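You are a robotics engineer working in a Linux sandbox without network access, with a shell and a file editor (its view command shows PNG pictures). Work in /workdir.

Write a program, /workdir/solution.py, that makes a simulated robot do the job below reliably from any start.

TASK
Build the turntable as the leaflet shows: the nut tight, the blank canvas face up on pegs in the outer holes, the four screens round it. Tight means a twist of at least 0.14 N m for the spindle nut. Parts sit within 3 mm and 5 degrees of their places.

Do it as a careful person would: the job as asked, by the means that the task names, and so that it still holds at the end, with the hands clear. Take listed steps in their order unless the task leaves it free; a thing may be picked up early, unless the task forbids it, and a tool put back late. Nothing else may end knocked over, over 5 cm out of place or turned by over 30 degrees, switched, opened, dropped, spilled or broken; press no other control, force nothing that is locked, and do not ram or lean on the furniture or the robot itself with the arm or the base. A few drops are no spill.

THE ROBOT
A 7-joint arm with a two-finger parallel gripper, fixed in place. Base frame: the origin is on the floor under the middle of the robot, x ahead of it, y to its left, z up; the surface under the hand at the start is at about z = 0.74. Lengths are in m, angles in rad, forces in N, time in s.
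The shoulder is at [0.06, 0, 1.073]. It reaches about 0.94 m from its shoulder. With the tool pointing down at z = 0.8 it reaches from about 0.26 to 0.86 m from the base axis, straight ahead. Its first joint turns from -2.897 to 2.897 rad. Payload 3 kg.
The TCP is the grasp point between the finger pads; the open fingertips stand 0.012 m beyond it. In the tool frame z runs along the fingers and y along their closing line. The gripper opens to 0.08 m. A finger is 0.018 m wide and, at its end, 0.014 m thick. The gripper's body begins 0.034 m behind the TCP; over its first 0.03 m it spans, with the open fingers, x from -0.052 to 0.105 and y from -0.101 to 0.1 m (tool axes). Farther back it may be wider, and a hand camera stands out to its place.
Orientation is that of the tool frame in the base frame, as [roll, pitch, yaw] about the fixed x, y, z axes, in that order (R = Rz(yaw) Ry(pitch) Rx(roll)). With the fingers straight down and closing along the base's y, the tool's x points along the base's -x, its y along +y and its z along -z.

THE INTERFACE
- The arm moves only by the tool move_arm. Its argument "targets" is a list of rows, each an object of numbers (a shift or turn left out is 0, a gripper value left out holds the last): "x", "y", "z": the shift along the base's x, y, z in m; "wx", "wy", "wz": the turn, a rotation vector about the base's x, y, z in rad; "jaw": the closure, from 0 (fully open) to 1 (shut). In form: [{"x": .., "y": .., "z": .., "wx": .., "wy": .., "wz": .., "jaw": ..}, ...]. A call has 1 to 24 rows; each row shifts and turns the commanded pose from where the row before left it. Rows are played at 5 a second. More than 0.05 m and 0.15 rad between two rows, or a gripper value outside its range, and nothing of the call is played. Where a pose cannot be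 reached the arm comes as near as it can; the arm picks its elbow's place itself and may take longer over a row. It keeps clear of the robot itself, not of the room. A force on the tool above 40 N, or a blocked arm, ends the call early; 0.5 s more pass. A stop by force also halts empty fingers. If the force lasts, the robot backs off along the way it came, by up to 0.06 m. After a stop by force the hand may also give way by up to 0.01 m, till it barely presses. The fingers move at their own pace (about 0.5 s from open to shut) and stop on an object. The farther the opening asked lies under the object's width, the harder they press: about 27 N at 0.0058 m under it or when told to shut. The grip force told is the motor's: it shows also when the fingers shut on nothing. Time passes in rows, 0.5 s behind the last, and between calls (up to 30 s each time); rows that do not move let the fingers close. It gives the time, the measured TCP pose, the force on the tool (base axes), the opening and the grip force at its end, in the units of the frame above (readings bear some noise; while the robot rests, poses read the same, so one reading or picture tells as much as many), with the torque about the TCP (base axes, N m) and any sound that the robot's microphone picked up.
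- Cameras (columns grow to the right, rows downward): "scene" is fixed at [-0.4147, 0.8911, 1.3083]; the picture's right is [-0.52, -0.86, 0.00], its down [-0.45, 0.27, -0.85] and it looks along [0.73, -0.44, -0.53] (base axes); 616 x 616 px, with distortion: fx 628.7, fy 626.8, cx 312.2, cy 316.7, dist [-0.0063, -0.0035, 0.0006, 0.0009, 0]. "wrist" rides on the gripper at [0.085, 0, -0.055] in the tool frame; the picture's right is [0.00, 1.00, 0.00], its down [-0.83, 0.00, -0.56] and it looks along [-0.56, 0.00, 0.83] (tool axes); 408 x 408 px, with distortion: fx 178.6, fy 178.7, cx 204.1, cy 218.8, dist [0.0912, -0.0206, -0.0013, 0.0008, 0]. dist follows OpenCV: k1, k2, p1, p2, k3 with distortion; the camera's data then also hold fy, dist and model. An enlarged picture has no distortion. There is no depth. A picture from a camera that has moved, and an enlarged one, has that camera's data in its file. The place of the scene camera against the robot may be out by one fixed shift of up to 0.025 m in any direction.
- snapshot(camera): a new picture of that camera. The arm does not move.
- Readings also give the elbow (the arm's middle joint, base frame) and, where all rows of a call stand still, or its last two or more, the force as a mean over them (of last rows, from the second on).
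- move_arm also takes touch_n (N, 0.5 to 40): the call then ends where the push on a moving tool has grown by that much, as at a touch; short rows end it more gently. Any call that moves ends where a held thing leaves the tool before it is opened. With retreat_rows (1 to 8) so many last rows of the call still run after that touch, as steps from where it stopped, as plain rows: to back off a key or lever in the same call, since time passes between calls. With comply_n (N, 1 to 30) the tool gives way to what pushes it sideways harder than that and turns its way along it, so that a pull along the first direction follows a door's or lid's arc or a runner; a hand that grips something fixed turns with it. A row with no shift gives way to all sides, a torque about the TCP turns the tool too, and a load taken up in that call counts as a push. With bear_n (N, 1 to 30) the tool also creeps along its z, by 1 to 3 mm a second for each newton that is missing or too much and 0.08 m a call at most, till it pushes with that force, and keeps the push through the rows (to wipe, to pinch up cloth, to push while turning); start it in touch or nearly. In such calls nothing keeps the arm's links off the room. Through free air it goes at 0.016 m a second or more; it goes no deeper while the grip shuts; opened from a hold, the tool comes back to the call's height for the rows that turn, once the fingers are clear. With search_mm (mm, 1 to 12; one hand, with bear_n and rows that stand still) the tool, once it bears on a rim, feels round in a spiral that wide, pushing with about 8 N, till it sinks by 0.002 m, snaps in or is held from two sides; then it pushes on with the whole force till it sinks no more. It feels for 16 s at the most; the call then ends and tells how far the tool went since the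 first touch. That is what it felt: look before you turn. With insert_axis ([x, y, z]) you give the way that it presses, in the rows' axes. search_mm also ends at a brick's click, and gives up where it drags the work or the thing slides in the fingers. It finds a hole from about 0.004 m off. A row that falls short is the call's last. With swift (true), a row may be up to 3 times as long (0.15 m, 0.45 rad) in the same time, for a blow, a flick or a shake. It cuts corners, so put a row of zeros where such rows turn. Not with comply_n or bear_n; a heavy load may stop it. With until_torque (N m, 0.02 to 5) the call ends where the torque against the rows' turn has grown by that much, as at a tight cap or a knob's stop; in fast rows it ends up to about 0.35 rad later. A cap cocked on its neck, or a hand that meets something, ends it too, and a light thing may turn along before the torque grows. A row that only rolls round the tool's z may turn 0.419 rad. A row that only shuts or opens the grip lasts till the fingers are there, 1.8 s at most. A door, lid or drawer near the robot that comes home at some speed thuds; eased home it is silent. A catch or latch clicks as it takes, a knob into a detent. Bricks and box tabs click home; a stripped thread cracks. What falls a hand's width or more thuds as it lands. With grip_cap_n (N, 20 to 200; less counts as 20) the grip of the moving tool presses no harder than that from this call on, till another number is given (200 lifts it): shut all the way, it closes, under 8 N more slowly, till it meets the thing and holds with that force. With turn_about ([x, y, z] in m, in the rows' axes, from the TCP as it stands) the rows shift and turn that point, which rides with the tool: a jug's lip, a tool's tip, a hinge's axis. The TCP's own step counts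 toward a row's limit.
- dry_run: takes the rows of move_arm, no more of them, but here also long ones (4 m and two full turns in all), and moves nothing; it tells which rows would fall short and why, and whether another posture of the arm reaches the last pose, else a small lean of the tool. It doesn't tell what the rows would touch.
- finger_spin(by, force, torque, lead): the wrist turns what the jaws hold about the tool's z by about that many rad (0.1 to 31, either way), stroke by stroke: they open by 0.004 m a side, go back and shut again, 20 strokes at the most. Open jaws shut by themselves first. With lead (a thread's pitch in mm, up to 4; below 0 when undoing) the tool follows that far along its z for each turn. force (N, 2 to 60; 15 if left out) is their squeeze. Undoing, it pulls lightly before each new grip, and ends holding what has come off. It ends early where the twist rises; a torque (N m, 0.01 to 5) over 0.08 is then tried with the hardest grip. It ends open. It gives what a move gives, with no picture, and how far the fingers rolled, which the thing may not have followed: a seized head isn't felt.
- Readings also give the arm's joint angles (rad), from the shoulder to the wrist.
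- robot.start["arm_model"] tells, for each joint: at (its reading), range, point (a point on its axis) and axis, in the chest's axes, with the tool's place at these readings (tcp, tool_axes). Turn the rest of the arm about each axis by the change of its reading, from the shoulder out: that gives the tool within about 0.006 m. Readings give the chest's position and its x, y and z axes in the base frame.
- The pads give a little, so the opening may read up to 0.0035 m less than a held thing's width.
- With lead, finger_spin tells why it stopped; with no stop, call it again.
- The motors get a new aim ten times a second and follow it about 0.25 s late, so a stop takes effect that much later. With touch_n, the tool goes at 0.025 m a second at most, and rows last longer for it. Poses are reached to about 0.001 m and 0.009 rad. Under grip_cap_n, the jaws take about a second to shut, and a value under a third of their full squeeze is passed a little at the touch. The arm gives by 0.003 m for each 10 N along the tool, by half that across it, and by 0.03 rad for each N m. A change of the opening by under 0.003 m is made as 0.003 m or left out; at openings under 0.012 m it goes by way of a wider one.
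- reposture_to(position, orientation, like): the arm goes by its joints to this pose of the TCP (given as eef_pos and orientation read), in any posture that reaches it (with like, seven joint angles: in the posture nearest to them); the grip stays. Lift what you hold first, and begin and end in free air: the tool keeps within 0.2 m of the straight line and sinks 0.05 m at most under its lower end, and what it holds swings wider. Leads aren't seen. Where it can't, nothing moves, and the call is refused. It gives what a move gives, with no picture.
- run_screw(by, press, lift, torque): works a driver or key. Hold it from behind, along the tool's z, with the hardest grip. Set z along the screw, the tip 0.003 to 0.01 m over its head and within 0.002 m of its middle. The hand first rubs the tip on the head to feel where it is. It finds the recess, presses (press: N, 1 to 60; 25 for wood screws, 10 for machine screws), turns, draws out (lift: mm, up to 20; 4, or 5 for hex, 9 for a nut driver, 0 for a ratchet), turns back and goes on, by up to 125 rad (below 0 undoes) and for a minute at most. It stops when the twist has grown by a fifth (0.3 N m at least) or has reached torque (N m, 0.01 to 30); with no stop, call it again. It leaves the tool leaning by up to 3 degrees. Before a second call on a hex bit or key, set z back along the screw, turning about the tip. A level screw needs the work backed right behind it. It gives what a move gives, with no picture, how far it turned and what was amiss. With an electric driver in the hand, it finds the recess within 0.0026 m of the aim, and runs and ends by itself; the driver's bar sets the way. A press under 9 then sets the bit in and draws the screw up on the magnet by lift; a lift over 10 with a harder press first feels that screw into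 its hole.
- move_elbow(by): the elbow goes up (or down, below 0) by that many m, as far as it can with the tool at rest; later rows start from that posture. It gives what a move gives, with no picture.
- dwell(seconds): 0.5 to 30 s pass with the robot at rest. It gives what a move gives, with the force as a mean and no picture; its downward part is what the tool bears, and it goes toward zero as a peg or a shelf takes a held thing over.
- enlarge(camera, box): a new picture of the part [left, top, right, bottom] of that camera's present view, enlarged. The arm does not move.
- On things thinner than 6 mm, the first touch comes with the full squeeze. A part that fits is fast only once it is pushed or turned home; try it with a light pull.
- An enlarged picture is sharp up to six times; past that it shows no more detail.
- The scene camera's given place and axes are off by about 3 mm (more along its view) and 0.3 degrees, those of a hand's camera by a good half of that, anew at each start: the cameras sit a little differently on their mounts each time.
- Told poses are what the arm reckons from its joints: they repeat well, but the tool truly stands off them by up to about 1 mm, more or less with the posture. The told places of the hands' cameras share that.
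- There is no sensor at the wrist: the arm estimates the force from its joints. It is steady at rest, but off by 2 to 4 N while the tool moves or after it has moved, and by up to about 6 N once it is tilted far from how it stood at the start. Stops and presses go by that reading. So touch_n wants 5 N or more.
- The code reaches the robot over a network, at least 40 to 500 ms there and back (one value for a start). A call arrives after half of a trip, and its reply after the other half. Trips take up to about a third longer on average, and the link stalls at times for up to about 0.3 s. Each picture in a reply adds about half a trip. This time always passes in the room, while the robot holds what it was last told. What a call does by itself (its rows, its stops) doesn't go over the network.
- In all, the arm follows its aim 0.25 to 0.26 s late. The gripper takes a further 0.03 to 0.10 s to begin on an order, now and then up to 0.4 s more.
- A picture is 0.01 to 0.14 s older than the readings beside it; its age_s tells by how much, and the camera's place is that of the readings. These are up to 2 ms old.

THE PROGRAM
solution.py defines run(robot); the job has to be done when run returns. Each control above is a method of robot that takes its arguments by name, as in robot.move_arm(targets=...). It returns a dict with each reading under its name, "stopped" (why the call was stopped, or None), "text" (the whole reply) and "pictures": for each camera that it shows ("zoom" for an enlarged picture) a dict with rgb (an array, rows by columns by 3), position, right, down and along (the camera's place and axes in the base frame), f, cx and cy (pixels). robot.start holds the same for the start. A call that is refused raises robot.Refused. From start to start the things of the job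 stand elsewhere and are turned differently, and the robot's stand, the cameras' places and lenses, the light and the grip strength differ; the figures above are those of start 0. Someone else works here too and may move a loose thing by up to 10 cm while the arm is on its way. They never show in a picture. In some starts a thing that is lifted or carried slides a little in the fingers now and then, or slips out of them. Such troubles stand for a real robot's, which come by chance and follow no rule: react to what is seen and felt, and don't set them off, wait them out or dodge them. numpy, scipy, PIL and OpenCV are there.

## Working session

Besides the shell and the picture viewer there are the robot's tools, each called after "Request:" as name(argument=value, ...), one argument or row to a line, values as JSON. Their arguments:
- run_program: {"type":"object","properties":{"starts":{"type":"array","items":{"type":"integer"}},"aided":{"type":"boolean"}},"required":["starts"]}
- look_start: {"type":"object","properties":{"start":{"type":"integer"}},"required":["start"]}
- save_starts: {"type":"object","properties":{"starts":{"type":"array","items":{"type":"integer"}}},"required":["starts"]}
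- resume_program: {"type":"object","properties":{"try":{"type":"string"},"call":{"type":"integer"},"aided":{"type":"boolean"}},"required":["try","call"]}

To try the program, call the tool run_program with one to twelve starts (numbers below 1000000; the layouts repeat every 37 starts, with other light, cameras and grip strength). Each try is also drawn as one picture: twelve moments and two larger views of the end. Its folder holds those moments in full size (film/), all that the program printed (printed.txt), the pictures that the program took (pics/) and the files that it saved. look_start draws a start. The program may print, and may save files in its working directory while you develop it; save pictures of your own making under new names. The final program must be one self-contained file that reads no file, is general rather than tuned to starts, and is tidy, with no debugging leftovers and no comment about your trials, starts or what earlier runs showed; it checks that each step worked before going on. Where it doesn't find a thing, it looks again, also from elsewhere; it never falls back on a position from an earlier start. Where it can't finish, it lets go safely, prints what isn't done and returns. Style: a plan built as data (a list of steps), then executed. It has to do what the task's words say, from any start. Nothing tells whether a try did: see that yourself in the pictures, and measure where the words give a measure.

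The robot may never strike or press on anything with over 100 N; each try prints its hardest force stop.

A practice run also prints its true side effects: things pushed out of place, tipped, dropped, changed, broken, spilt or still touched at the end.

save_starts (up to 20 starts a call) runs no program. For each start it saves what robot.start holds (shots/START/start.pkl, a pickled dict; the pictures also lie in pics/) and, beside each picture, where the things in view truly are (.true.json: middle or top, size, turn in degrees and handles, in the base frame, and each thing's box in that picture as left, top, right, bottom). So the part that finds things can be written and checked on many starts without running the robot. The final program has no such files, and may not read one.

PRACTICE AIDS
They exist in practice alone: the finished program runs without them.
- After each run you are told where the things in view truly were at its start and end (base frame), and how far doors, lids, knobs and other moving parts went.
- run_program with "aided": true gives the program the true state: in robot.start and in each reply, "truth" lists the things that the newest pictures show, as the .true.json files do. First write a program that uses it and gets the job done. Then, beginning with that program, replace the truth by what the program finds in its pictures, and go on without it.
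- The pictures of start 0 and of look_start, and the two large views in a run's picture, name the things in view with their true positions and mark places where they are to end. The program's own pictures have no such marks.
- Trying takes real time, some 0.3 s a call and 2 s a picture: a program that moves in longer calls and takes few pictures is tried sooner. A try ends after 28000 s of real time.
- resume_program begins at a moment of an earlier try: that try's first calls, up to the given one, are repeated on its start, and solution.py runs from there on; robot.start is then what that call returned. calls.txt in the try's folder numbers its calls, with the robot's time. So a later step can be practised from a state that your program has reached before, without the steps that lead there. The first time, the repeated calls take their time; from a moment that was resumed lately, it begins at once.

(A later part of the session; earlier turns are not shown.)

```bash
cd /workdir && ls && wc -l src/*.py && cat src/a_head.py src/b_shapes.py src/c_pictures.py
```

```text
__pycache__
dev
pics
runs
shots
solution.py
src
start0
   97 src/a_head.py
  136 src/b_shapes.py
  183 src/c_pictures.py
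  320 src/d_finding.py
  193 src/e_arm.py
  166 src/f_planning.py
  360 src/g_handling.py
  222 src/h_building.py
  142 src/i_canvas.py
   69 src/j_screens.py
   41 src/z_run.py
 1929 total
"""Builds the pouring turntable from its loose parts, guided by the wrist camera."""
import contextlib
import itertools
from dataclasses import dataclass, replace

import cv2
import numpy as np
from scipy.spatial import ConvexHull, cKDTree
from scipy.spatial.transform import Rotation

MM = 0.001
DEG = np.pi / 180
TABLE = 0.74
UP = np.array([0.0, 0.0, 1.0])


class Trouble(Exception):
    """A step did not have the effect that it should have."""


# ---------------------------------------------------------------- poses (4 x 4 matrices)

def shift(x=0.0, y=0.0, z=0.0):
    T = np.eye(4)
    T[:3, 3] = x, y, z
    return T


def turn(x=0.0, y=0.0, z=0.0):
    T = np.eye(4)
    T[:3, :3] = cv2.Rodrigues(np.array([x, y, z], float))[0]
    return T


def from_axes(x, y, z, origin):
    T = shift(*origin)
    T[:3, :3] = Rotation.from_matrix(np.transpose([x, y, z])).as_matrix()
    return T


def twist(six):
    return shift(*six[:3]) @ turn(*six[3:])


def untwist(T):
    return np.r_[T[:3, 3], Rotation.from_matrix(T[:3, :3]).as_rotvec()]


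def inv(T):
    out = np.eye(4)
    out[:3, :3] = T[:3, :3].T
    out[:3, 3] = -T[:3, :3].T @ T[:3, 3]
    return out


def carry(T, points):
    return np.asarray(points) @ T[:3, :3].T + T[:3, 3]


def at(T):
    return T[:3, 3].copy()


def moved_to(T, point):
    out = T.copy()
    out[:3, 3] = point
    return out


def beneath(T, rest):
    """The pose rest, moved on its level to lie right under T."""
    return moved_to(rest, (T[0, 3], T[1, 3], rest[2, 3]))


def yaw_of(T):
    return np.arctan2(T[1, 0], T[0, 0])


def flat(x, y, z, yaw=0.0):
    return shift(x, y, z) @ turn(z=yaw)


def wrap(angle, period=2 * np.pi):
    return (angle + period / 2) % period - period / 2


def unit(v):
    return v / np.maximum(np.linalg.norm(v, axis=-1, keepdims=True), 1e-12)


def grid(*axes):
    return np.stack(np.meshgrid(*axes, indexing="ij"), -1).reshape(-1, len(axes))


def pointing_down(point, heading, lean=0.0):
    """The tool with its camera looking along heading; lean swings the fingers that way."""
    return flat(*point, heading) @ turn(y=np.pi - lean)


# ---------------------------------------------------------------- shapes (sizes in mm)

def box(x, y, z):
    return grid(x, y, z) * MM


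def lathe(*profile, centre=(0, 0), sides=36):
    """A convex solid of revolution from (radius, height) pairs."""
    a = np.arange(sides) * 2 * np.pi / sides
    return np.array([(centre[0] + r * c, centre[1] + r * s, z)
                     for r, z in profile for c, s in zip(np.cos(a), np.sin(a))]) * MM


def rim(radius, z, centre=(0, 0)):
    """The mouth of a hole, as a disc without thickness."""
    return lathe((radius, z - 0.01), (radius, z + 0.01), centre=centre)


def all_round(*solids):
    return [carry(turn(z=k * np.pi / 2), s) for k in range(4) for s in solids]


class Shape:
    """A union of convex solids, with points along its edges and over its skin.

    marks add edges without a body; telling picks the edge points that are worth looking for.
    """

    def __init__(self, *solids, marks=(), pitch=3 * MM, telling=lambda points: slice(None)):
        self.planes, self.balls, edges, skin = [], [], [], []
        for n, corners in enumerate([*solids, *marks]):
            hull = ConvexHull(corners)
            edges += self._edges(hull, pitch / 3)
            if n < len(solids):
                self.planes.append(np.unique(hull.equations.round(6), axis=0))
                middle = (corners.min(0) + corners.max(0)) / 2
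                self.balls.append((middle, np.linalg.norm(corners - middle, axis=1).max()))
                skin += [self._fill(*corners[face], max(pitch, hull.area ** 0.5 / 40)) for face in hull.simplices]
        self.solids, self.corners = solids, np.concatenate(solids)
        edges = np.concatenate(edges, 1)
        self.points, self.runs, self.faces_a, self.faces_b = edges[:, telling(edges[0])]
        self.sharp = (self.faces_a * self.faces_b).sum(1) < np.cos(25 * DEG)
        skin = np.concatenate([self.points[self.sharp], *skin])
        self.skin = skin[np.unique(np.round(skin / pitch * 1.2), axis=0, return_index=True)[1]]

    @staticmethod
    def _edges(hull, pitch):
        found, normals = [], hull.equations[:, :3]
        for face, (corners, others) in enumerate(zip(hull.simplices, hull.neighbors)):
            for k, other in enumerate(others):
                if other > face and normals[face] @ normals[other] < 0.9999:
                    a, b = hull.points[np.delete(corners, k)]
                    count = int(np.ceil(np.linalg.norm(b - a) / pitch - 0.05))
                    points = a + np.outer((np.arange(count) + 0.5) / max(count, 1), b - a)
                    found.append(np.stack(np.broadcast_arrays(points, unit(b - a), normals[face], normals[other])))
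        return found

    @staticmethod
    def _fill(a, b, c, pitch):
        steps = [np.linspace(0, 1, 2 + int(np.linalg.norm(end - a) / pitch)) for end in (b, c)]
        s = grid(*steps)
        return a + s[s.sum(1) < 1.001] @ [b - a, c - a]

    def hides(self, points, eye, shrink=0.2 * MM):
        """Which of the points lie behind or inside the shape, seen from eye (shape's frame)."""
        hidden = np.zeros(len(points), bool)
        rays = eye - points
        for planes, (middle, radius) in zip(self.planes, self.balls):
            near = np.flatnonzero(~hidden & (np.linalg.norm(np.cross(unit(rays), middle - points), axis=1) < radius))
            height = points[near] @ planes[:, :3].T + planes[:, 3] + shrink
            rate = rays[near] @ planes[:, :3].T + 1e-12
            reach = -height / rate
            enter = np.where(rate < 0, reach, 0).max(1, initial=0)
            leave = np.where(rate > 0, reach, 1).min(1, initial=1)
            hidden[near] = enter < leave
        return hidden


def finger(side):
    """The pad, tip and shank of a shut finger as the camera sees them, in the tool's frame."""
    pad, tip = box((-8.8, 8.8), (0.05, 9.5), (-5.7, 9.45)), box((-8.8, 8.8), (9.5, 14.45), (-5.7, 9.5))
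    shank = np.r_[box((-9, 9), (8, 15.5), (-5.7,)), box((-10.5, 10.5), (15, 26.5), (-23, -36))]
    return [solid * (1, side, 1) for solid in (pad, tip, shank)]


def post():
    """A corner post of the base: its core and the flared walls of its two slots."""
    walls = [np.r_[box((106.2, 118.2), (back, slot), (14, 59.3)), box((106.2, 118.2), (back, mouth), (64,))]
             for back, slot, mouth in ((118.2, 122.25, 120.4), (130.15, 126.1, 128.05))]
    return [box((118.3, 129.9), (118.3, 129.9), (14, 63.8)), *walls, *[wall[:, [1, 0, 2]] for wall in walls]]


def lug():
    foot = [(12.5, 12.5), (26, 12.5), (12.5, 26), (20.3, 20.3)]
    top = [(14.5, 14.5), (25, 14.5), (14.5, 25), (20.3, 20.3)]
    return np.array([(*p, z) for ring, z in ((foot, 14), (foot, 28), (top, 32)) for p in ring]) * MM


def bar(notch):
    """An arm of the cross, with the heights between which its middle is solid."""
    halves = [box(ends, (-11.9, 11.9), (0, 14)) for ends in ((-97, -12.5), (12.5, 97))]
    holes = [rim(4.35, 14, (x, 0)) for x in (-80, -55, 55, 80)]
    return Shape(*halves, box((-12.5, 12.5), (-11.9, 11.9), notch), marks=[*holes, rim(6.55, notch[1])])


def pinched_canvas(thickness):
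    """The canvas gets thinner in a grip, and is seen edge-on: only its corners tell where it is."""
    return Shape(box((-75, 75), (-75, 75), 8.5 + np.array([-0.5, 0.5]) * thickness / MM),
                 telling=lambda points: (np.abs(points[:, :2]) > 65 * MM).all(1))


FINGERS = {side: Shape(*finger(side)) for side in (-1, 1)}
PALM = Shape(box((-32, 32), (-102, 102), (-125, -34)), pitch=20 * MM)
SPINDLE = Shape(lathe((6, 14), (6, 61.5), (5.1, 64)), lathe((4, 64), (4, 69.5), (3, 72)))
BASE = Shape(box((-140, 140), (-140, 140), (1, 13)), *all_round(*post()))
RING = Shape(lathe((20.9, 0), (20.9, 12)), marks=[rim(7.6, 12)])
HUB = Shape(lathe((28.9, 0), (28.9, 14)), *all_round(lug()), marks=[rim(6.4, 14)])
YELLOW, ORANGE = bar((0, 7)), bar((7, 14))
COLLAR = Shape(lathe((13.8, 0), (13.8, 9)), marks=[rim(7.5, 9)])
NUT = Shape(lathe((14.5, 4.6), (14.5, 14.2)), lathe((8, 0), (8, 4.6)), marks=[rim(4.15, 15)])
PEG = Shape(lathe((11.95, -9.9), (11.95, 10)), lathe((2.55, -23), (4.05, -19.5), (4.05, -9.9)),
            lathe((4, 10), (4, 14.4), (1.25, 24.2)))
PEG_BODY = Shape(lathe((11.95, -9.9), (11.95, 10)))
CANVAS_THICK = 17 * MM
CANVAS = Shape(box((-75, 75), (-75, 75), (0, 17)))
SCREEN = Shape(np.r_[box((-116, 116), (-1.55, 1.55), (0,)), box((-112.7, 112.7), (-1.55, 1.55), (105,))])
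HOLDER = Shape(box((-111, 111), (-21, 21), (0, 4)), box((-97, 97), (-12, 12), (4, 22)))
HOLDER_HOLES = grid((-81, -27, 27, 81), (0,), (22,)) * MM
STAND = Shape(box((-65, 65), (-35, 35), (-50, 0)), pitch=6 * MM)
RACK_SLOTS = [shift(y=y * MM) for y in (-48, -16, 16, 48)]
FULL_RACK = Shape(*[carry(slot, SCREEN.corners) for slot in RACK_SLOTS], pitch=6 * MM)
RACK = Shape(*[carry(slot, box((-60, 60), wall, (0, 30))) for slot in RACK_SLOTS for wall in ((-8, -2), (2, 8))],
             box((-73.6, 73.6), (-62, 62), (-6, 0)), pitch=6 * MM)
LEAFLET = Shape(np.r_[box((-200, 200), (0, 180), (0,)), box((-200, 200), (150,), (260,))], pitch=9 * MM)


# ---------------------------------------------------------------- pictures and fits

@dataclass(eq=False)
class Thing:
    """A thing is astray if it has fallen and may lie tilted on others."""
    name: str
    shape: Shape
    pose: np.ndarray
    astray: bool = False


def camera_pose(data):
    return from_axes(data["right"], data["down"], data["along"], data["position"])


class Picture:
    """An undistorted wrist picture with the tool's pose and the camera's mounting error."""

    def __init__(self, data, tool, mount, opening, error):
        self.rgb = np.float32(data["rgb"])
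        self.f, self.centre = data["f"], np.array([data["cx"], data["cy"]]) - 0.5
        self.tool, self.mount, self.opening = tool, mount, opening
        self.correct(error)
        self.held, self._tensors = [], {}

    def correct(self, error):
        self.camera = self.tool @ error @ self.mount
        self.eye = at(self.camera)

    def hand(self):
        fingers = [Thing("finger", shape, self.tool @ shift(y=side * self.opening / 2)) for side, shape in FINGERS.items()]
        return [Thing("palm", PALM, self.tool), *fingers]

    def project(self, points):
        local = (points - self.eye) @ self.camera[:3, :3]
        return self.centre + self.f * local[..., :2] / np.maximum(local[..., 2:], 1e-4)

    def on_level(self, pixels, z):
        rays = np.c_[(pixels - self.centre) / self.f, np.ones(len(pixels))] @ self.camera[:3, :3].T
        return self.eye + rays * ((z - self.eye[2]) / np.minimum(rays[:, 2:], -1e-3))

    def holds(self, pixels, margin=2):
        return ((pixels >= margin) & (pixels <= len(self.rgb) - 1 - margin)).all(-1)

    def sees(self, points, things=(), hand=True):
        seen = self.holds(self.project(points))
        for thing in [*self.hand() * hand, *self.held, *things]:
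            back, left = inv(thing.pose), np.flatnonzero(seen)
            seen[left] = ~thing.shape.hides(carry(back, points[left]), carry(back, self.eye))
        return seen

    def motion(self, points, frame):
        """Pixels moved by the points for a small shift and turn along the axes of frame."""
        axes = frame[:3, :3].T
        ways = np.concatenate([np.broadcast_to(axes, (len(points), 3, 3)),
                               np.cross(axes, (points - at(frame))[:, None])], 1)
        return (self.project(points[:, None] + 1e-5 * ways) - self.project(points)[:, None]) / 1e-5

    def tensor(self, blur):
        """Edge strength by direction (cosine and sine of twice its angle), 1 for a clear edge."""
        if blur not in self._tensors:
            smooth = cv2.GaussianBlur(self.rgb, (0, 0), 1.0)
            gx, gy = (cv2.Sobel(smooth, -1, *d, scale=1 / 8) for d in ((1, 0), (0, 1)))
            parts = np.dstack([(gx * gx - gy * gy).sum(2), 2 * (gx * gy).sum(2), (gx * gx + gy * gy).sum(2)])
            floor = 8 * np.percentile(parts[..., 2], 40) + 1.0
            local = cv2.GaussianBlur(parts[..., 2], (0, 0), 1.5)
            strength = parts[..., :2] / (0.6 * parts[..., 2] + 0.4 * local + floor)[..., None]
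            self._tensors[blur] = cv2.GaussianBlur(strength, (0, 0), blur) * max(1, blur / 1.6)
        return self._tensors[blur]


def sample(image, pixels):
    pixels = np.float32(pixels)
    return cv2.remap(image, pixels[..., 0], pixels[..., 1], cv2.INTER_LINEAR, borderMode=cv2.BORDER_REPLICATE)


def outline(thing, picture, others=(), spacing=4, hand=True):
    """The visible edge points of a thing, and the edges' normals in the picture."""
    shape = thing.shape
    to_eye = carry(inv(thing.pose), picture.eye) - shape.points
    front_a, front_b = (to_eye * shape.faces_a).sum(1) > 0, (to_eye * shape.faces_b).sum(1) > 0
    index = np.flatnonzero((front_a != front_b) | (front_a & shape.sharp))
    points = carry(thing.pose, shape.points[index])
    pixels = picture.project(points)
    along = unit(picture.project(carry(thing.pose, shape.points[index] + 1e-4 * shape.runs[index])) - pixels)
    keep = np.flatnonzero(picture.holds(pixels))
    keep = keep[picture.sees(points[keep], [thing, *others], hand)]
    cells = np.c_[pixels[keep] // spacing, np.abs(along[keep, 0]) > 0.7]
    keep = keep[np.unique(cells, axis=0, return_index=True)[1]]
    return points[keep], along[keep, ::-1] * (1, -1)


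def edge_offsets(picture, points, normals, reach):
    """How far along its normal the nearest clear edge lies from each point, and its weight."""
    steps = np.arange(-reach - 2, reach + 2.1, 0.5)
    lines = picture.project(points)[:, None] + steps[:, None] * normals[:, None]
    aside = (normals[:, ::-1] * (1, -1))[:, None]
    profile = sum(sample(picture.rgb, lines + k * aside) for k in (-1.5, -0.5, 0.5, 1.5)) / 4
    profile = cv2.GaussianBlur(profile, (9, 1), 1.4)
    slope = np.linalg.norm(profile[:, 2:] - profile[:, :-2], axis=2)
    steps, before, middle, after = steps[2:-2], slope[:, :-2], slope[:, 1:-1], slope[:, 2:]
    clear = middle ** 2 / (middle ** 2 + (2.5 * np.percentile(slope, 30) + 1) ** 2)
    merit = (middle >= before) * (middle > after) * clear * middle ** 0.5 * np.exp(-(steps / reach) ** 2)
    best = np.arange(len(points)), merit.argmax(1)
    bend = np.minimum(before[best] - 2 * middle[best] + after[best], -1e-6)
    offsets = steps[best[1]] + 0.25 * np.clip((before[best] - after[best]) / bend, -2, 2)
    return offsets, clear[best] ** 2 * (merit[best] > 0)


def measure(thing, picture, frame, reach, others=(), hand=True):
    """Equations that tie a small move of the thing to the edges near its outline."""
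    points, normals = outline(thing, picture, others, hand=hand)
    if not len(points):
        return []
    rows = (picture.motion(points, frame) * normals[:, None]).sum(2)
    return [(rows, *edge_offsets(picture, points, normals, reach))]


def scan(thing, pictures, moves, frame, others=(), blur=2.0, hand=True):
    """The share of the outline that lies on edges, for each small move (six numbers in frame)."""
    total, count = np.zeros(len(moves)), 0
    for picture in pictures:
        points, normals = outline(thing, picture, others, 4 + 2 * blur, hand)
        if len(points):
            pixels = picture.project(points) + np.tensordot(moves, picture.motion(points, frame), (1, 1))
            doubled = np.c_[normals[:, 0] ** 2 - normals[:, 1] ** 2, 2 * normals[:, 0] * normals[:, 1]]
            total += ((sample(picture.tensor(blur), pixels) * doubled).sum(2) * picture.holds(pixels, 0)).sum(1)
            count += len(points)
    return total / max(count, 1)


def solve(rows, offsets, weights, spread, strayed, tolerance):
    """A robust least-squares step, held back by the expected spread of each unknown."""
    step = np.zeros(len(spread))
    for scale in (2.0, 1.4, 1.0, 1.0):
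        agree = weights / (1 + ((offsets - rows @ step) / (scale * tolerance)) ** 2) ** 2
        scaled = rows * spread
        normal = scaled.T @ (scaled * agree[:, None]) / 4 + np.eye(len(spread))
        step = spread * np.linalg.solve(normal, scaled.T @ (agree * offsets) / 4 - strayed / spread)
    return step


def fit(thing, pictures, spread, others=(), axes=None, reaches=(6, 4, 3, 2, 2)):
    """Moves the thing onto its edges in the pictures; returns the share of them that agree.

    spread tells how far it may be off along and about the axes (those of the base by default).
    """
    spread, strayed, share = np.maximum(spread, 1e-7), np.zeros(6), 0.0
    for reach in reaches:
        frame = moved_to(np.eye(4) if axes is None else axes, at(thing.pose))
        found = sum((measure(thing, picture, frame, reach, others) for picture in pictures), [])
        if not found:
            return 0.0
        rows, offsets, weights = map(np.concatenate, zip(*found))
        step = solve(rows, offsets, weights, spread, strayed, reach / 2)
        strayed += step
        thing.pose = frame @ twist(step) @ inv(frame) @ thing.pose
        share = np.mean(weights * (np.abs(offsets - rows @ step) < 1.5))
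    return share


def camera_error(pictures):
    """The camera's mounting error in the tool's frame, from pictures of the fingers."""
    for picture in pictures:
        picture.correct(np.eye(4))
    frame, spread = shift(z=3 * MM), np.r_[[2 * MM] * 3, [0.002] * 3]
    moves = np.c_[grid(*[np.arange(-6, 6.1, 0.6) * MM] * 3), np.zeros((21 ** 3, 3))]
    scores = sum(scan(finger, [p], moves, p.tool, blur=3, hand=False) for p in pictures for finger in p.hand()[1:])
    strayed, steps = np.zeros(6), moves[scores.argmax()]
    hand = np.eye(4)
    for reach in (8, 6, 4, 3, 2, 2):
        strayed += steps
        hand = frame @ twist(steps) @ inv(frame) @ hand
        found = []
        for picture in pictures:
            picture.correct(inv(hand))
            for finger in picture.hand()[1:]:
                found += measure(finger, picture, picture.tool @ frame, reach, hand=False)
        rows, offsets, weights = map(np.concatenate, zip(*found))
        steps = solve(rows, offsets, weights, spread, strayed, reach / 2)
    return inv(hand), np.mean(weights * (np.abs(offsets) < 1.5))
```

```bash
cd /workdir && cat src/d_finding.py src/e_arm.py
```

```text
# ---------------------------------------------------------------- finding things

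# Ranges of purpleness, warmth and brightness (logarithms), all counted from the table's.
COLOURS = {
    "table": ((-0.09, 0.06), (-0.15, 0.3), (-0.8, 0.5)),
    "white": ((0.07, 0.35), (-0.25, 0.15), (0.03, 3)),
    "paper": ((0.09, 0.35), (-0.15, 0.25), (-0.3, 3)),
    "glass": ((0.04, 0.2), (-0.4, 0.1), (-0.7, 0.0)),
    "grey": ((0.14, 0.45), (-0.3, 0.05), (-1.5, -0.25)),
    "black": ((0.05, 0.5), (-0.25, 0.3), (-5, -0.6)),
    "blue": ((0.1, 1.2), (-3, -0.5), (-3, 1)),
    "wood": ((-0.15, 0.35), (0.45, 1.15), (-2.5, 0.1)),
    "yellow": ((-4, -0.15), (0.7, 5), (-1.2, 1)),
    "brass": ((-3, -0.1), (0.3, 3), (-2, 1)),
    "orange": ((0.1, 0.9), (1.0, 3), (-2, 1)),
    "red": ((0.6, 3), (0.6, 3), (-3, 1)),
}
LYING = turn(y=np.pi / 2)


@dataclass(eq=False)
class Kind:
    """What a thing looks like: period is the turn that leaves it looking the same, 0 if it is round."""
    shape: Shape
    colour: str
    period: float
    level: float
    foot: float = 0.0


KINDS = {
    "base": Kind(BASE, "grey", np.pi / 2, 14 * MM),
    "canvas": Kind(CANVAS, "white", np.pi / 2, 17 * MM, 50 * MM),
    "leaflet": Kind(LEAFLET, "paper", 2 * np.pi, 0.0),
    "holder": Kind(HOLDER, "wood", np.pi, 10 * MM),
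    "rack": Kind(FULL_RACK, "glass", np.pi, 50 * MM, 6 * MM),
    "screen": Kind(SCREEN, "glass", np.pi, 50 * MM, 6 * MM),
    "yellow arm": Kind(YELLOW, "yellow", np.pi, 12 * MM),
    "orange arm": Kind(ORANGE, "orange", np.pi, 12 * MM),
    "hub": Kind(HUB, "blue", np.pi / 2, 14 * MM),
    "slide ring": Kind(RING, "white", 0, 10 * MM),
    "nut": Kind(NUT, "red", 0, 12 * MM),
    "collar": Kind(COLLAR, "brass", 0, 7 * MM),
    "peg": Kind(PEG, "black", 0, -3 * MM, 23 * MM),
}


def family(name):
    return name.rstrip(" 1234")


def kind_of(name):
    return KINDS[family(name)]


def lies(thing):
    return abs(thing.pose[2, 2]) < 0.6


def distance(thing, point):
    return np.linalg.norm(carry(thing.pose, thing.shape.skin) - point, axis=1).min()


def leeway(thing):
    """How far a thing that rests on something may be off."""
    height, tilt = (3 * MM, 0.1) if thing.astray else (0.5 * MM, 0)
    return np.r_[5 * MM, 5 * MM, height, tilt, tilt, 0.1 * bool(kind_of(thing.name).period or lies(thing))]


def fit_resting(thing, pictures, spread, others, **options):
    """Fits a thing that keeps its height unless it is astray."""
    before = thing.pose
    share = fit(thing, pictures, spread, others, turn(z=yaw_of(before)), **options)
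    if not thing.astray:
        thing.pose = moved_to(thing.pose, at(beneath(thing.pose, before)))
    return share


def resting_poses(kind, place, known):
    """The ways in which a thing may rest at a place."""
    if any(t.shape is BASE and np.abs(carry(inv(t.pose), at(place))[:2]).max() < 0.14 for t in known):
        place = shift(z=14 * MM) @ place
    if kind.shape is HUB:
        return [place @ turn(z=yaw) for yaw in np.arange(0, kind.period, 6 * DEG)]
    if kind.shape is not PEG:
        return [place]
    for holder in (t for t in known if t.shape is HOLDER):
        for hole in carry(holder.pose, HOLDER_HOLES):
            if np.linalg.norm((hole - at(place))[:2]) < 14 * MM:
                return [shift(*hole + 10 * MM * UP)]
    return [place, *[place @ flat(0, 0, -11 * MM, yaw) @ LYING for yaw in np.arange(0, np.pi, np.pi / 10)]]


def propped(shape, pose, ground, steps):
    """The pose raised, and tilted in ever finer steps, to lie as low as the ground lets it."""
    points, middle = shape.skin[::1 + len(shape.skin) // 500], shape.skin.mean(0)
    for step in steps:
        pivot = shift(*carry(pose, middle))
        poses = [pivot @ turn(x, y) @ inv(pivot) @ pose for x, y in grid(*[np.arange(-3, 4) * step] * 2)]
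        lifts = [(ground(skin) - skin[:, 2]).max() for skin in (carry(T, points) for T in poses)]
        pose = shift(z=min(lifts)) @ poses[np.argmin(lifts)]
    return pose


def fallen_poses(kind, place, ground):
    """The ways in which a thing may lie at a place after a fall."""
    poses = [] if kind.shape is PEG else [propped(kind.shape, pose, ground, np.array([12, 4, 1.3]) * DEG)
                                          for pose in resting_poses(kind, place, [])]
    if kind.shape in (PEG, RING, COLLAR):
        centred = shift(z=-kind.shape.corners[:, 2].mean())
        poses += [propped(kind.shape, place @ turn(z=yaw) @ LYING @ centred, ground, [0])
                  for yaw in np.arange(0, np.pi, np.pi / 10)]
    return poses


def search_steps(thing, pictures, within, blur):
    pixel = min((np.linalg.norm(at(thing.pose) - p.eye) / p.f for p in pictures), default=1)
    return np.linspace(-within, within, 2 * min(int(within / (pixel * blur)) + 1, 20) + 1)


def snap(thing, pictures, others=(), within=6 * MM, turning=0.0, blur=2.0):
    """Moves the thing over the table to where its outline meets most edges."""
    steps = search_steps(thing, pictures, within, blur)
    x, y, yaw = grid(steps, steps, np.linspace(-turning, turning, 7 if turning else 1)).T
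    moves, frame = np.c_[x, y, 0 * x, 0 * x, 0 * x, yaw], shift(*at(thing.pose))
    scores = scan(thing, pictures, moves, frame, others, blur)
    thing.pose = frame @ twist(moves[scores.argmax()]) @ inv(frame) @ thing.pose
    return scores.max()


def agreement(thing, picture):
    """How much of the thing's outline lies right on edges; a short outline counts for little."""
    points, normals = outline(thing, picture, spacing=2)
    if not len(points):
        return 0.0
    offsets, weights = edge_offsets(picture, points, normals, 3)
    return (weights * np.exp(-1.5 * offsets ** 2)).sum() / (len(points) + 200)


def find_in_hand(thing, picture):
    """Moves a held thing to where it has slid between the pads; returns the share of edges that agree."""
    pads, expected, guesses = picture.tool @ shift(z=3 * MM), thing.pose, []
    moves = grid(search_steps(thing, [picture], 10 * MM, 3), (-0.4 * MM, 0, 0.4 * MM), np.arange(-3, 4) * MM, 0, 0, 0)

    def likelihood(pose):
        slide = untwist(inv(pads) @ pose @ inv(expected) @ pads)
        pinched = (np.abs(carry(inv(pads) @ pose, thing.shape.skin)[:, ::2]) < 12 * MM).all(1).any()
        return pinched * max(1 - 0.4 * abs(slide[4]) - 4 * np.linalg.norm(slide[:3]), 0)

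    for depth, angle in grid(np.arange(-12, 25, 6) * MM, np.arange(-24, 25, 3) * DEG):
        guess = Thing(thing.name, thing.shape, pads @ shift(z=depth) @ turn(y=angle) @ inv(pads) @ expected)
        scores = scan(guess, [picture], moves, pads, blur=2.5)
        guess.pose = pads @ twist(moves[scores.argmax()]) @ inv(pads) @ guess.pose
        guesses.append((scores.max() * likelihood(guess.pose), guess))
    spread = np.array([20 * MM, MM, 20 * MM, 0.02, 0.3, 0.15 if thing.shape is HUB else 0.02])
    share = fit(thing, [picture], np.r_[[0.3 * MM] * 3, [0.002] * 3], axes=pads, reaches=(3, 2, 2))
    results = [(1.06 * agreement(thing, picture), share, thing.pose)]
    for _, guess in sorted(guesses, key=lambda entry: -entry[0])[:14]:
        share = fit(guess, [picture], spread, axes=pads, reaches=(6, 5, 4, 3, 2, 2))
        results.append((agreement(guess, picture) * likelihood(guess.pose), share, guess.pose))
    merit, share, thing.pose = max(results, key=lambda result: result[0])
    return share * (merit > 0)


def turn_cone_right(peg, pictures, others=()):
    """A peg's cone is black and its pin bright; turns it end for end if it was taken the other way."""
    ends = []
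    for end in (1, -1):
        points = carry(peg.pose, grid((-1.5, 0, 1.5), (-1.5, 0, 1.5), (13 * end, 15 * end, 17 * end)) * MM)
        body = Thing("body", PEG_BODY, peg.pose)
        shades = [sample(p.rgb, p.project(points)[None])[0, p.sees(points, [body, *others]), 1]
                  / sample(p.rgb, p.project(carry(peg.pose, PEG_BODY.skin * 0.7))[None])[0, :, 1].mean() for p in pictures]
        ends.append(np.concatenate([*shades, [1.5] * 4]).mean())
    if ends[0] > ends[1]:
        peg.pose = peg.pose @ turn(x=np.pi)


def fill(mask, pixels, value=1):
    cv2.fillConvexPoly(mask, cv2.convexHull(np.int32(np.clip(pixels, -1e5, 1e5) * 16)), value, shift=4)


class Survey:
    """Pictures of the table from above, and the search for things in them."""
    CELL, CORNER, SIZE = 3 * MM, np.array([-0.4, -0.8]), (480, 630)

    def __init__(self, pictures):
        mix = np.float32([(1, 1, 0), (-2, 0, 1), (1, -1, 0)])
        shades = [np.log(cv2.GaussianBlur(p.rgb, (0, 0), 0.8) + 3) @ mix for p in pictures]
        pixels = np.concatenate([cv2.blur(shade, (5, 5))[::8, ::8].reshape(-1, 3) for shade in shades])
        low, high = np.percentile(pixels[:, 0], (3, 13))
        table = np.median(pixels[(pixels[:, 0] > low) & (pixels[:, 0] < high)], axis=0)
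        self.shades = {}
        for picture, shade in zip(pictures, shades):
            bare = (np.abs(shade[..., :2] - table[:2]) < (0.05, 0.2)).all(2)
            if bare.mean() > 0.03:
                self.shades[picture] = shade - np.float32([*table[:2], np.median(shade[bare, 2])])
        bare = cv2.morphologyEx(np.uint8(self.plan_view("table", TABLE) > 0.5), cv2.MORPH_OPEN, np.ones((7, 7)))
        if not bare.any():
            raise Trouble("the table is not in sight")
        self.table = np.zeros(self.SIZE, np.uint8)
        fill(self.table, cv2.findNonZero(bare))

    @staticmethod
    def likeness(shade, colour):
        low, high = np.float32(COLOURS[colour]).T
        a, b, c = cv2.split(np.clip(np.minimum(shade - low, high - shade) * np.float32([25, 10, 7]) + 0.5, 0, 1))
        return a * b * c

    def plan_view(self, colour, z, known=()):
        """How well each cell of the level z has the colour, where no known thing covers it."""
        total = np.zeros((*self.SIZE, 2), np.float32)
        for picture, shade in self.shades.items():
            lens = np.array([(picture.f, 0, picture.centre[0]), (0, picture.f, picture.centre[1]), (0, 0, 1)])
            cells = np.transpose([(0, self.CELL, 0), (self.CELL, 0, 0), np.r_[self.CORNER, z] - picture.eye])
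            free = np.ones(shade.shape[:2], np.float32)
            for thing in known:
                for solid in thing.shape.solids:
                    fill(free, picture.project(carry(thing.pose, solid)), 0)
            free = cv2.erode(free, np.ones((5, 5)))
            total += cv2.warpPerspective(cv2.blur(np.dstack([self.likeness(shade, colour) * free, free]), (3, 3)),
                                         lens @ picture.camera[:3, :3].T @ cells, self.SIZE[::-1],
                                         flags=cv2.INTER_LINEAR | cv2.WARP_INVERSE_MAP)
        return total[..., 0] / np.maximum(total[..., 1], 0.8)

    def cells(self, points):
        return tuple(np.clip(np.int32((points[:, :2] - self.CORNER) / self.CELL + 0.5), 0, np.subtract(self.SIZE, 1)).T)

    def heights(self, things):
        """The height of the top of the things over each cell."""
        heights = np.full(self.SIZE, TABLE)
        solids = [carry(t.pose, solid) for t in things for solid in t.shape.solids]
        for solid in sorted(solids, key=lambda solid: solid[:, 2].max()):
            fill(heights, (solid[:, 1::-1] - self.CORNER[::-1]) / self.CELL, solid[:, 2].max())
        return heights

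    def places(self, kind, known, rise=0.0):
        """The poses at which the kind's colour fills its footprint best, if it lies so much above the table."""
        view = self.plan_view(kind.colour, TABLE + rise + kind.foot + kind.level, known)
        half = int(np.linalg.norm(kind.shape.corners[:, :2], axis=1).max() / self.CELL) + 4
        yaws, scores = np.arange(0, kind.period or 1e-3, 5 * DEG), []
        if kind.shape is LEAFLET:
            yaws = np.arange(-135, 46, 5) * DEG
        for yaw in yaws:
            inside = np.zeros((2 * half + 1, 2 * half + 1), np.float32)
            fill(inside, carry(turn(z=yaw), kind.shape.corners)[:, 1::-1] / self.CELL + half)
            around = cv2.dilate(inside, np.ones((7, 7))) - inside
            scores.append(cv2.filter2D(view, -1, inside / inside.sum() - 0.6 * around / around.sum()))
        best, poses = np.max(scores, axis=0) * self.table, []
        while len(poses) < 3 and best.max() > 0.08:
            i, j = np.unravel_index(best.argmax(), best.shape)
            yaw = yaws[np.argmax([score[i, j] for score in scores])]
            poses.append(flat(*self.CORNER + self.CELL * np.array([i, j]), TABLE + kind.foot, yaw))
            cv2.circle(best, (int(j), int(i)), max(6, half // 2), 0, -1)
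        return poses

    def showing(self, thing):
        points = carry(thing.pose, thing.shape.skin[::7])
        return [p for p in self.shades if p.holds(p.project(points)).mean() > 0.1]

    def colour_share(self, thing, colour, others):
        """The share of the thing's visible skin that has the colour."""
        points, shares = carry(thing.pose, thing.shape.skin[::1 + len(thing.shape.skin) // 600]), [[0.0] * 10]
        for picture in self.showing(thing):
            likeness = self.likeness(sample(self.shades[picture], picture.project(points)[None]), colour)[0]
            shares.append(likeness[picture.sees(points, [thing, *others], hand=False)])
        return np.concatenate(shares).mean()

    def settle(self, guesses, known):
        """The one of the guesses for a place that fits the pictures best, and how well it does."""
        kind, pictures = kind_of(guesses[0].name), self.showing(guesses[0])
        near = [t for t in known if distance(t, at(guesses[0].pose)) < 0.1]
        if kind.shape in (LEAFLET, FULL_RACK):
            snap(guesses[0], pictures, near, 40 * MM, 9 * DEG, blur=4)
        scores = [snap(thing, pictures, near, 9 * MM, 3 * DEG * (len(guesses) == 1)) for thing in guesses]
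        results = []
        for k in np.argsort(scores)[::-1][:3]:
            thing = guesses[k]
            share = fit_resting(thing, pictures, leeway(thing), near, reaches=(4, 3, 2, 2))
            if kind.shape is PEG and lies(thing):
                turn_cone_right(thing, pictures, near)
            merit = share * self.colour_share(thing, kind.colour, near) ** 0.5
            results.append((merit * (0.88 if thing.astray else 1), thing))
        return max(results, key=lambda result: result[0])

    def find(self, name, known, seats=()):
        """The thing of that name, apart from the known ones, or None.

        With seats, it was on its way to one of them and may have fallen on top of other things.
        """
        kind = kind_of(name)
        covering = [t for t in known if t.shape is not (HOLDER if kind.shape is PEG else BASE)]
        groups = [[Thing(name, kind.shape, pose) for pose in resting_poses(kind, place, known)]
                  for place in self.places(kind, covering)]
        if seats:
            heights = self.heights([t for t in known if t.shape is not SPINDLE])
            covering = [t for t in known if t.shape not in (BASE, SPINDLE, HOLDER, RING, HUB, YELLOW, ORANGE, COLLAR)]
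            groups += [[Thing(name, kind.shape, seat)] for seat in seats]
            groups += [[Thing(name, kind.shape, pose, True)
                        for pose in fallen_poses(kind, place, lambda points: heights[self.cells(points)])]
                       for rise in (10 * MM, 30 * MM, 54 * MM) for place in self.places(kind, covering, rise)]
        results = [(merit, thing) for merit, thing in (self.settle(guesses, known) for guesses in groups) if not any(
            t.shape is thing.shape and np.linalg.norm(at(t.pose) - at(thing.pose)) < 18 * MM for t in known)]
        merit, thing = max(results, key=lambda result: result[0], default=(0, None))
        return thing if merit > 0.15 else None

    def free_spots(self, things, shoulder):
        """Places on the table within easy reach, those with most room round them first."""
        free = self.table * (self.heights(things) == TABLE)
        room = np.minimum(cv2.distanceTransform(free, cv2.DIST_L2, 5) * self.CELL, 0.12).ravel()
        points = self.CORNER + self.CELL * grid(*map(np.arange, self.SIZE))
        radius = np.linalg.norm(points - shoulder[:2], axis=1)
        room *= (radius > 0.33) & (radius < 0.72)
        while room.max() > 0.035:
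            yield points[room.argmax()]
            room[np.linalg.norm(points - points[room.argmax()], axis=1) < 0.06] = 0

    def on_table(self, points):
        return cv2.erode(self.table, np.ones((9, 9)))[self.cells(points)].all()


# ---------------------------------------------------------------- the arm

class Chain:
    """The arm's kinematics, for many postures at a time."""

    def __init__(self, start):
        model, chest = start["arm_model"], from_axes(*start["chest axes"], start["chest position"])
        self.zero, (self.low, self.high) = np.array(model["at"]), np.transpose(model["range"])
        self.points, self.axes = carry(chest, model["point"]), unit(model["axis"] @ chest[:3, :3].T)
        self.home = chest @ from_axes(*model["tool_axes"], model["tcp"])
        self.skew = np.array([np.cross(np.eye(3), axis) for axis in self.axes])
        self.shoulder = self.points[0]

    def forward(self, q):
        """The tool's poses, and a point and the axis of each joint."""
        angle = (np.atleast_2d(q) - self.zero)[..., None, None]
        links = np.tile(np.eye(4), (len(angle), 7, 1, 1))
        links[..., :3, :3] += np.sin(angle) * self.skew + (1 - np.cos(angle)) * (self.skew @ self.skew)
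        links[..., :3, 3] = self.points - (links[..., :3, :3] @ self.points[..., None])[..., 0]
        for k in range(1, 7):
            links[:, k] = links[:, k - 1] @ links[:, k]
        points = (links[..., :3, :3] @ self.points[..., None])[..., 0] + links[..., :3, 3]
        return links[:, -1] @ self.home, points, (links[..., :3, :3] @ self.axes[..., None])[..., 0]

    def strain(self, q):
        """Grows near the joints' limits, with the arm stretched and with the elbow swung out."""
        off = (2 * q - self.low - self.high) / (self.high - self.low)
        return (off ** 8).sum(-1) * 2 + 0.25 * q[..., 2] ** 2 + 3 * np.maximum(0.95 - q[..., 3], 0) ** 2

    def solve(self, targets, seeds, rounds=40, relax=True):
        """Postures that reach the targets, found from the seeds; rows of NaN where there is none."""
        q = np.array(seeds, float, ndmin=2)
        targets = np.broadcast_to(targets, (len(q), 4, 4))
        for k in range(rounds):
            tool, points, axes = self.forward(q)
            wrong = Rotation.from_matrix(targets[:, :3, :3] @ tool[:, :3, :3].transpose(0, 2, 1)).as_rotvec()
            error = np.c_[targets[:, :3, 3] - tool[:, :3, 3], 0.3 * wrong]
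            ways = np.concatenate([np.cross(axes, tool[:, None, :3, 3] - points), 0.3 * axes], 2)
            back = ways @ np.linalg.inv(ways.transpose(0, 2, 1) @ ways + 2e-4 * np.eye(6))
            step = (back @ error[..., None])[..., 0]
            if relax and k < rounds - 8:
                ease = np.clip((self.strain(q)[:, None] - self.strain(q[:, None] + 0.01 * np.eye(7))) * 25, -0.2, 0.2)
                step += ease - (back @ (ease[:, None] @ ways).transpose(0, 2, 1))[..., 0]
            step *= np.minimum(1, 0.4 / (np.abs(step).max(1, keepdims=True) + 1e-9))
            q = np.clip(q + step, self.low + 0.07, self.high - 0.07)
        q[(np.linalg.norm(error, axis=1) > 0.5 * MM) | (q[:, 3] < 0.6)] = np.nan
        return q

    def postures(self, target, near):
        """The different postures that reach the target, the easiest first."""
        wrist = carry(target, (0, 0, -0.2)) - self.shoulder
        facing = np.arctan2(wrist[1], wrist[0])
        seeds = [(facing, 0.3, 0, 1.9, roll, 1.3, spin) for roll in (-1.6, 0, 1.6) for spin in (-2.9, -0.8, 1.3)]
        q = self.solve(target, [near, *seeds])
        q = q[~np.isnan(q[:, 0]) & (np.abs(q[:, 2]) < 1.3)]
        q = q[np.argsort(self.strain(q) + 0.03 * np.abs(q - near).sum(1))]
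        return [a for k, a in enumerate(q) if all(np.abs(a - b).max() > 0.6 for b in q[:k])]


def tool_pose(reply):
    T = shift(*reply["eef_pos"])
    T[:3, :3] = Rotation.from_euler("xyz", reply["orientation"]).as_matrix()
    return T


def row(a, b, share=1.0):
    """The row that leads a share of the way from pose a to pose b."""
    step = share * np.r_[at(b) - at(a), untwist(b @ inv(a))[3:]]
    return dict(zip(("x", "y", "z", "wx", "wy", "wz"), step.tolist()))


def closure(opening):
    return float(np.clip(1 - opening / 0.08, 0, 1))


class Arm:
    """Moves and pictures; every move starts from the measured pose, with rise added to its told height."""

    def __init__(self, robot):
        self.robot, self.chain, self.reply = robot, Chain(robot.start), robot.start
        self.tool, self.rise = tool_pose(robot.start), 0.0
        self.lens = robot.snapshot(camera="wrist")["pictures"]["wrist"]
        self.mount, self.error = inv(self.tool) @ camera_pose(self.lens), np.eye(4)

    @property
    def joints(self):
        return np.array(self.reply["joint angles"])

    @property
    def width(self):
        return self.reply["width"]

    def note(self, reply):
        self.reply, self.tool = reply, shift(z=self.rise) @ tool_pose(reply)
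        return reply["stopped"]

    def correct_height(self, change):
        self.rise += change
        self.tool = shift(z=change) @ self.tool

    def play(self, rows, **options):
        """Plays rows; tells why they were cut short, if they were."""
        for first in range(0, len(rows), 24):
            stopped = self.note(self.robot.move_arm(targets=rows[first:first + 24], **options))
            if stopped:
                return stopped
        return None

    def rows(self, poses, speed):
        """Rows that lead from the present pose through the poses, in straight lines."""
        rows = []
        for a, b in zip([self.tool, *poses], poses):
            length = max(np.linalg.norm(at(b) - at(a)), np.linalg.norm(untwist(b @ inv(a))[3:]) / 3)
            count = 1 + int(length * 5 / speed)
            rows += [row(a, b, 1 / count)] * count
        return rows

    def move(self, *poses, speed=0.12, **options):
        return self.play([*self.rows(poses, speed), {}], **options)

    def follow(self, way, **options):
        """Moves through (pose, opening) pairs that lie close together, with the jaws in step."""
        poses = [self.tool, *[pose for pose, _ in way]]
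        rows = [{**row(a, b), "jaw": closure(opening)} for a, (b, opening) in zip(poses, way)]
        stopped = self.play([*rows, {}], **options)
        if stopped:
            raise Trouble("the hand was " + stopped)

    def go(self, target, within=3 * MM, **options):
        """Moves through free air to the target, and takes out what the joints' friction leaves."""
        for _ in range(5):
            off = untwist(inv(self.tool) @ target)
            if np.linalg.norm(off[:3]) < within and np.linalg.norm(off[3:]) < 0.003 + 6 * within:
                return
            slight = np.linalg.norm(off[:3]) < 1.5 * MM and np.linalg.norm(off[3:]) < 0.015
            stopped = self.move(self.tool @ twist(0.6 * off) if slight else target, **options)
            if stopped:
                raise Trouble("the hand was " + stopped)
        if np.linalg.norm(at(self.tool) - at(target)) > max(within, 4 * MM):
            raise Trouble("the hand does not get to its place")

    def swing(self, posture):
        """Goes to the posture along a straight line in the joints' space."""
        start = self.joints
        for share in np.linspace(0, 1, 2 + int(np.abs(posture - start).max() / 1.2))[1:]:
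            q = start + share * (posture - start)
            T = self.chain.forward(q)[0][0]
            try:
                stopped = self.note(self.robot.reposture_to(
                    position=at(T).tolist(), orientation=Rotation.from_matrix(T[:3, :3]).as_euler("xyz").tolist(),
                    like=q.tolist()))
            except self.robot.Refused:
                between = self.chain.forward(np.linspace(self.joints, q, 9)[1:])[0]
                stopped = self.move(*between, speed=0.2)
            if stopped:
                raise Trouble("the arm was " + stopped)

    def jaws(self, opening, **options):
        self.play([{"jaw": closure(opening)}] * 2, **options)

    def crop(self, middle, size):
        """An enlarged picture of a square of the wrist camera's view."""
        full = len(self.lens["rgb"])
        size = int(np.clip(size, full / 6, full))
        left, top = np.clip(np.subtract(middle, size / 2), 0, full - size).astype(int).tolist()
        data = self.robot.enlarge(camera="wrist", box=[left, top, left + size, top + size])["pictures"]["zoom"]
        self.tool = shift(z=self.rise) @ camera_pose(data) @ inv(self.mount)
        return Picture(data, self.tool, self.mount, self.width, self.error)

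    def picture(self, points, margin=8 * MM):
        """A picture, enlarged as far as it still shows the points."""
        local = carry(inv(self.tool @ self.error @ self.mount), (np.reshape(points, (-1, 1, 3))
                      + margin * np.r_[np.eye(3), -np.eye(3)]).reshape(-1, 3))
        rays = np.clip(local[:, :2] / np.maximum(local[:, 2:], 1e-3), -1.3, 1.3)
        squared = (rays ** 2).sum(1, keepdims=True)
        bend = 1 + self.lens["dist"][0] * squared + self.lens["dist"][1] * squared ** 2
        pixels = np.clip(self.lens["f"] * rays * bend + (self.lens["cx"], self.lens["cy"]), 0, len(self.lens["rgb"]))
        return self.crop((pixels.min(0) + pixels.max(0)) / 2, np.ptp(pixels, axis=0).max())

    def finger_pictures(self):
        pictures = []
        for opening in (0.03, 0.08):
            self.jaws(opening)
            self.play([{}])
            pictures += [self.picture(carry(self.tool, (0, side * (opening / 2 + 0.006), 0.002)), 0.02) for side in (-1, 1)]
        return pictures

    def tiles(self):
        """Enlarged pictures that together show all in front of the fingers."""
        third = len(self.lens["rgb"]) / 3
        return [self.crop(middle, third) for middle in grid((0.5, 1.5, 2.5), (0.5, 1.4)) * third]
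```

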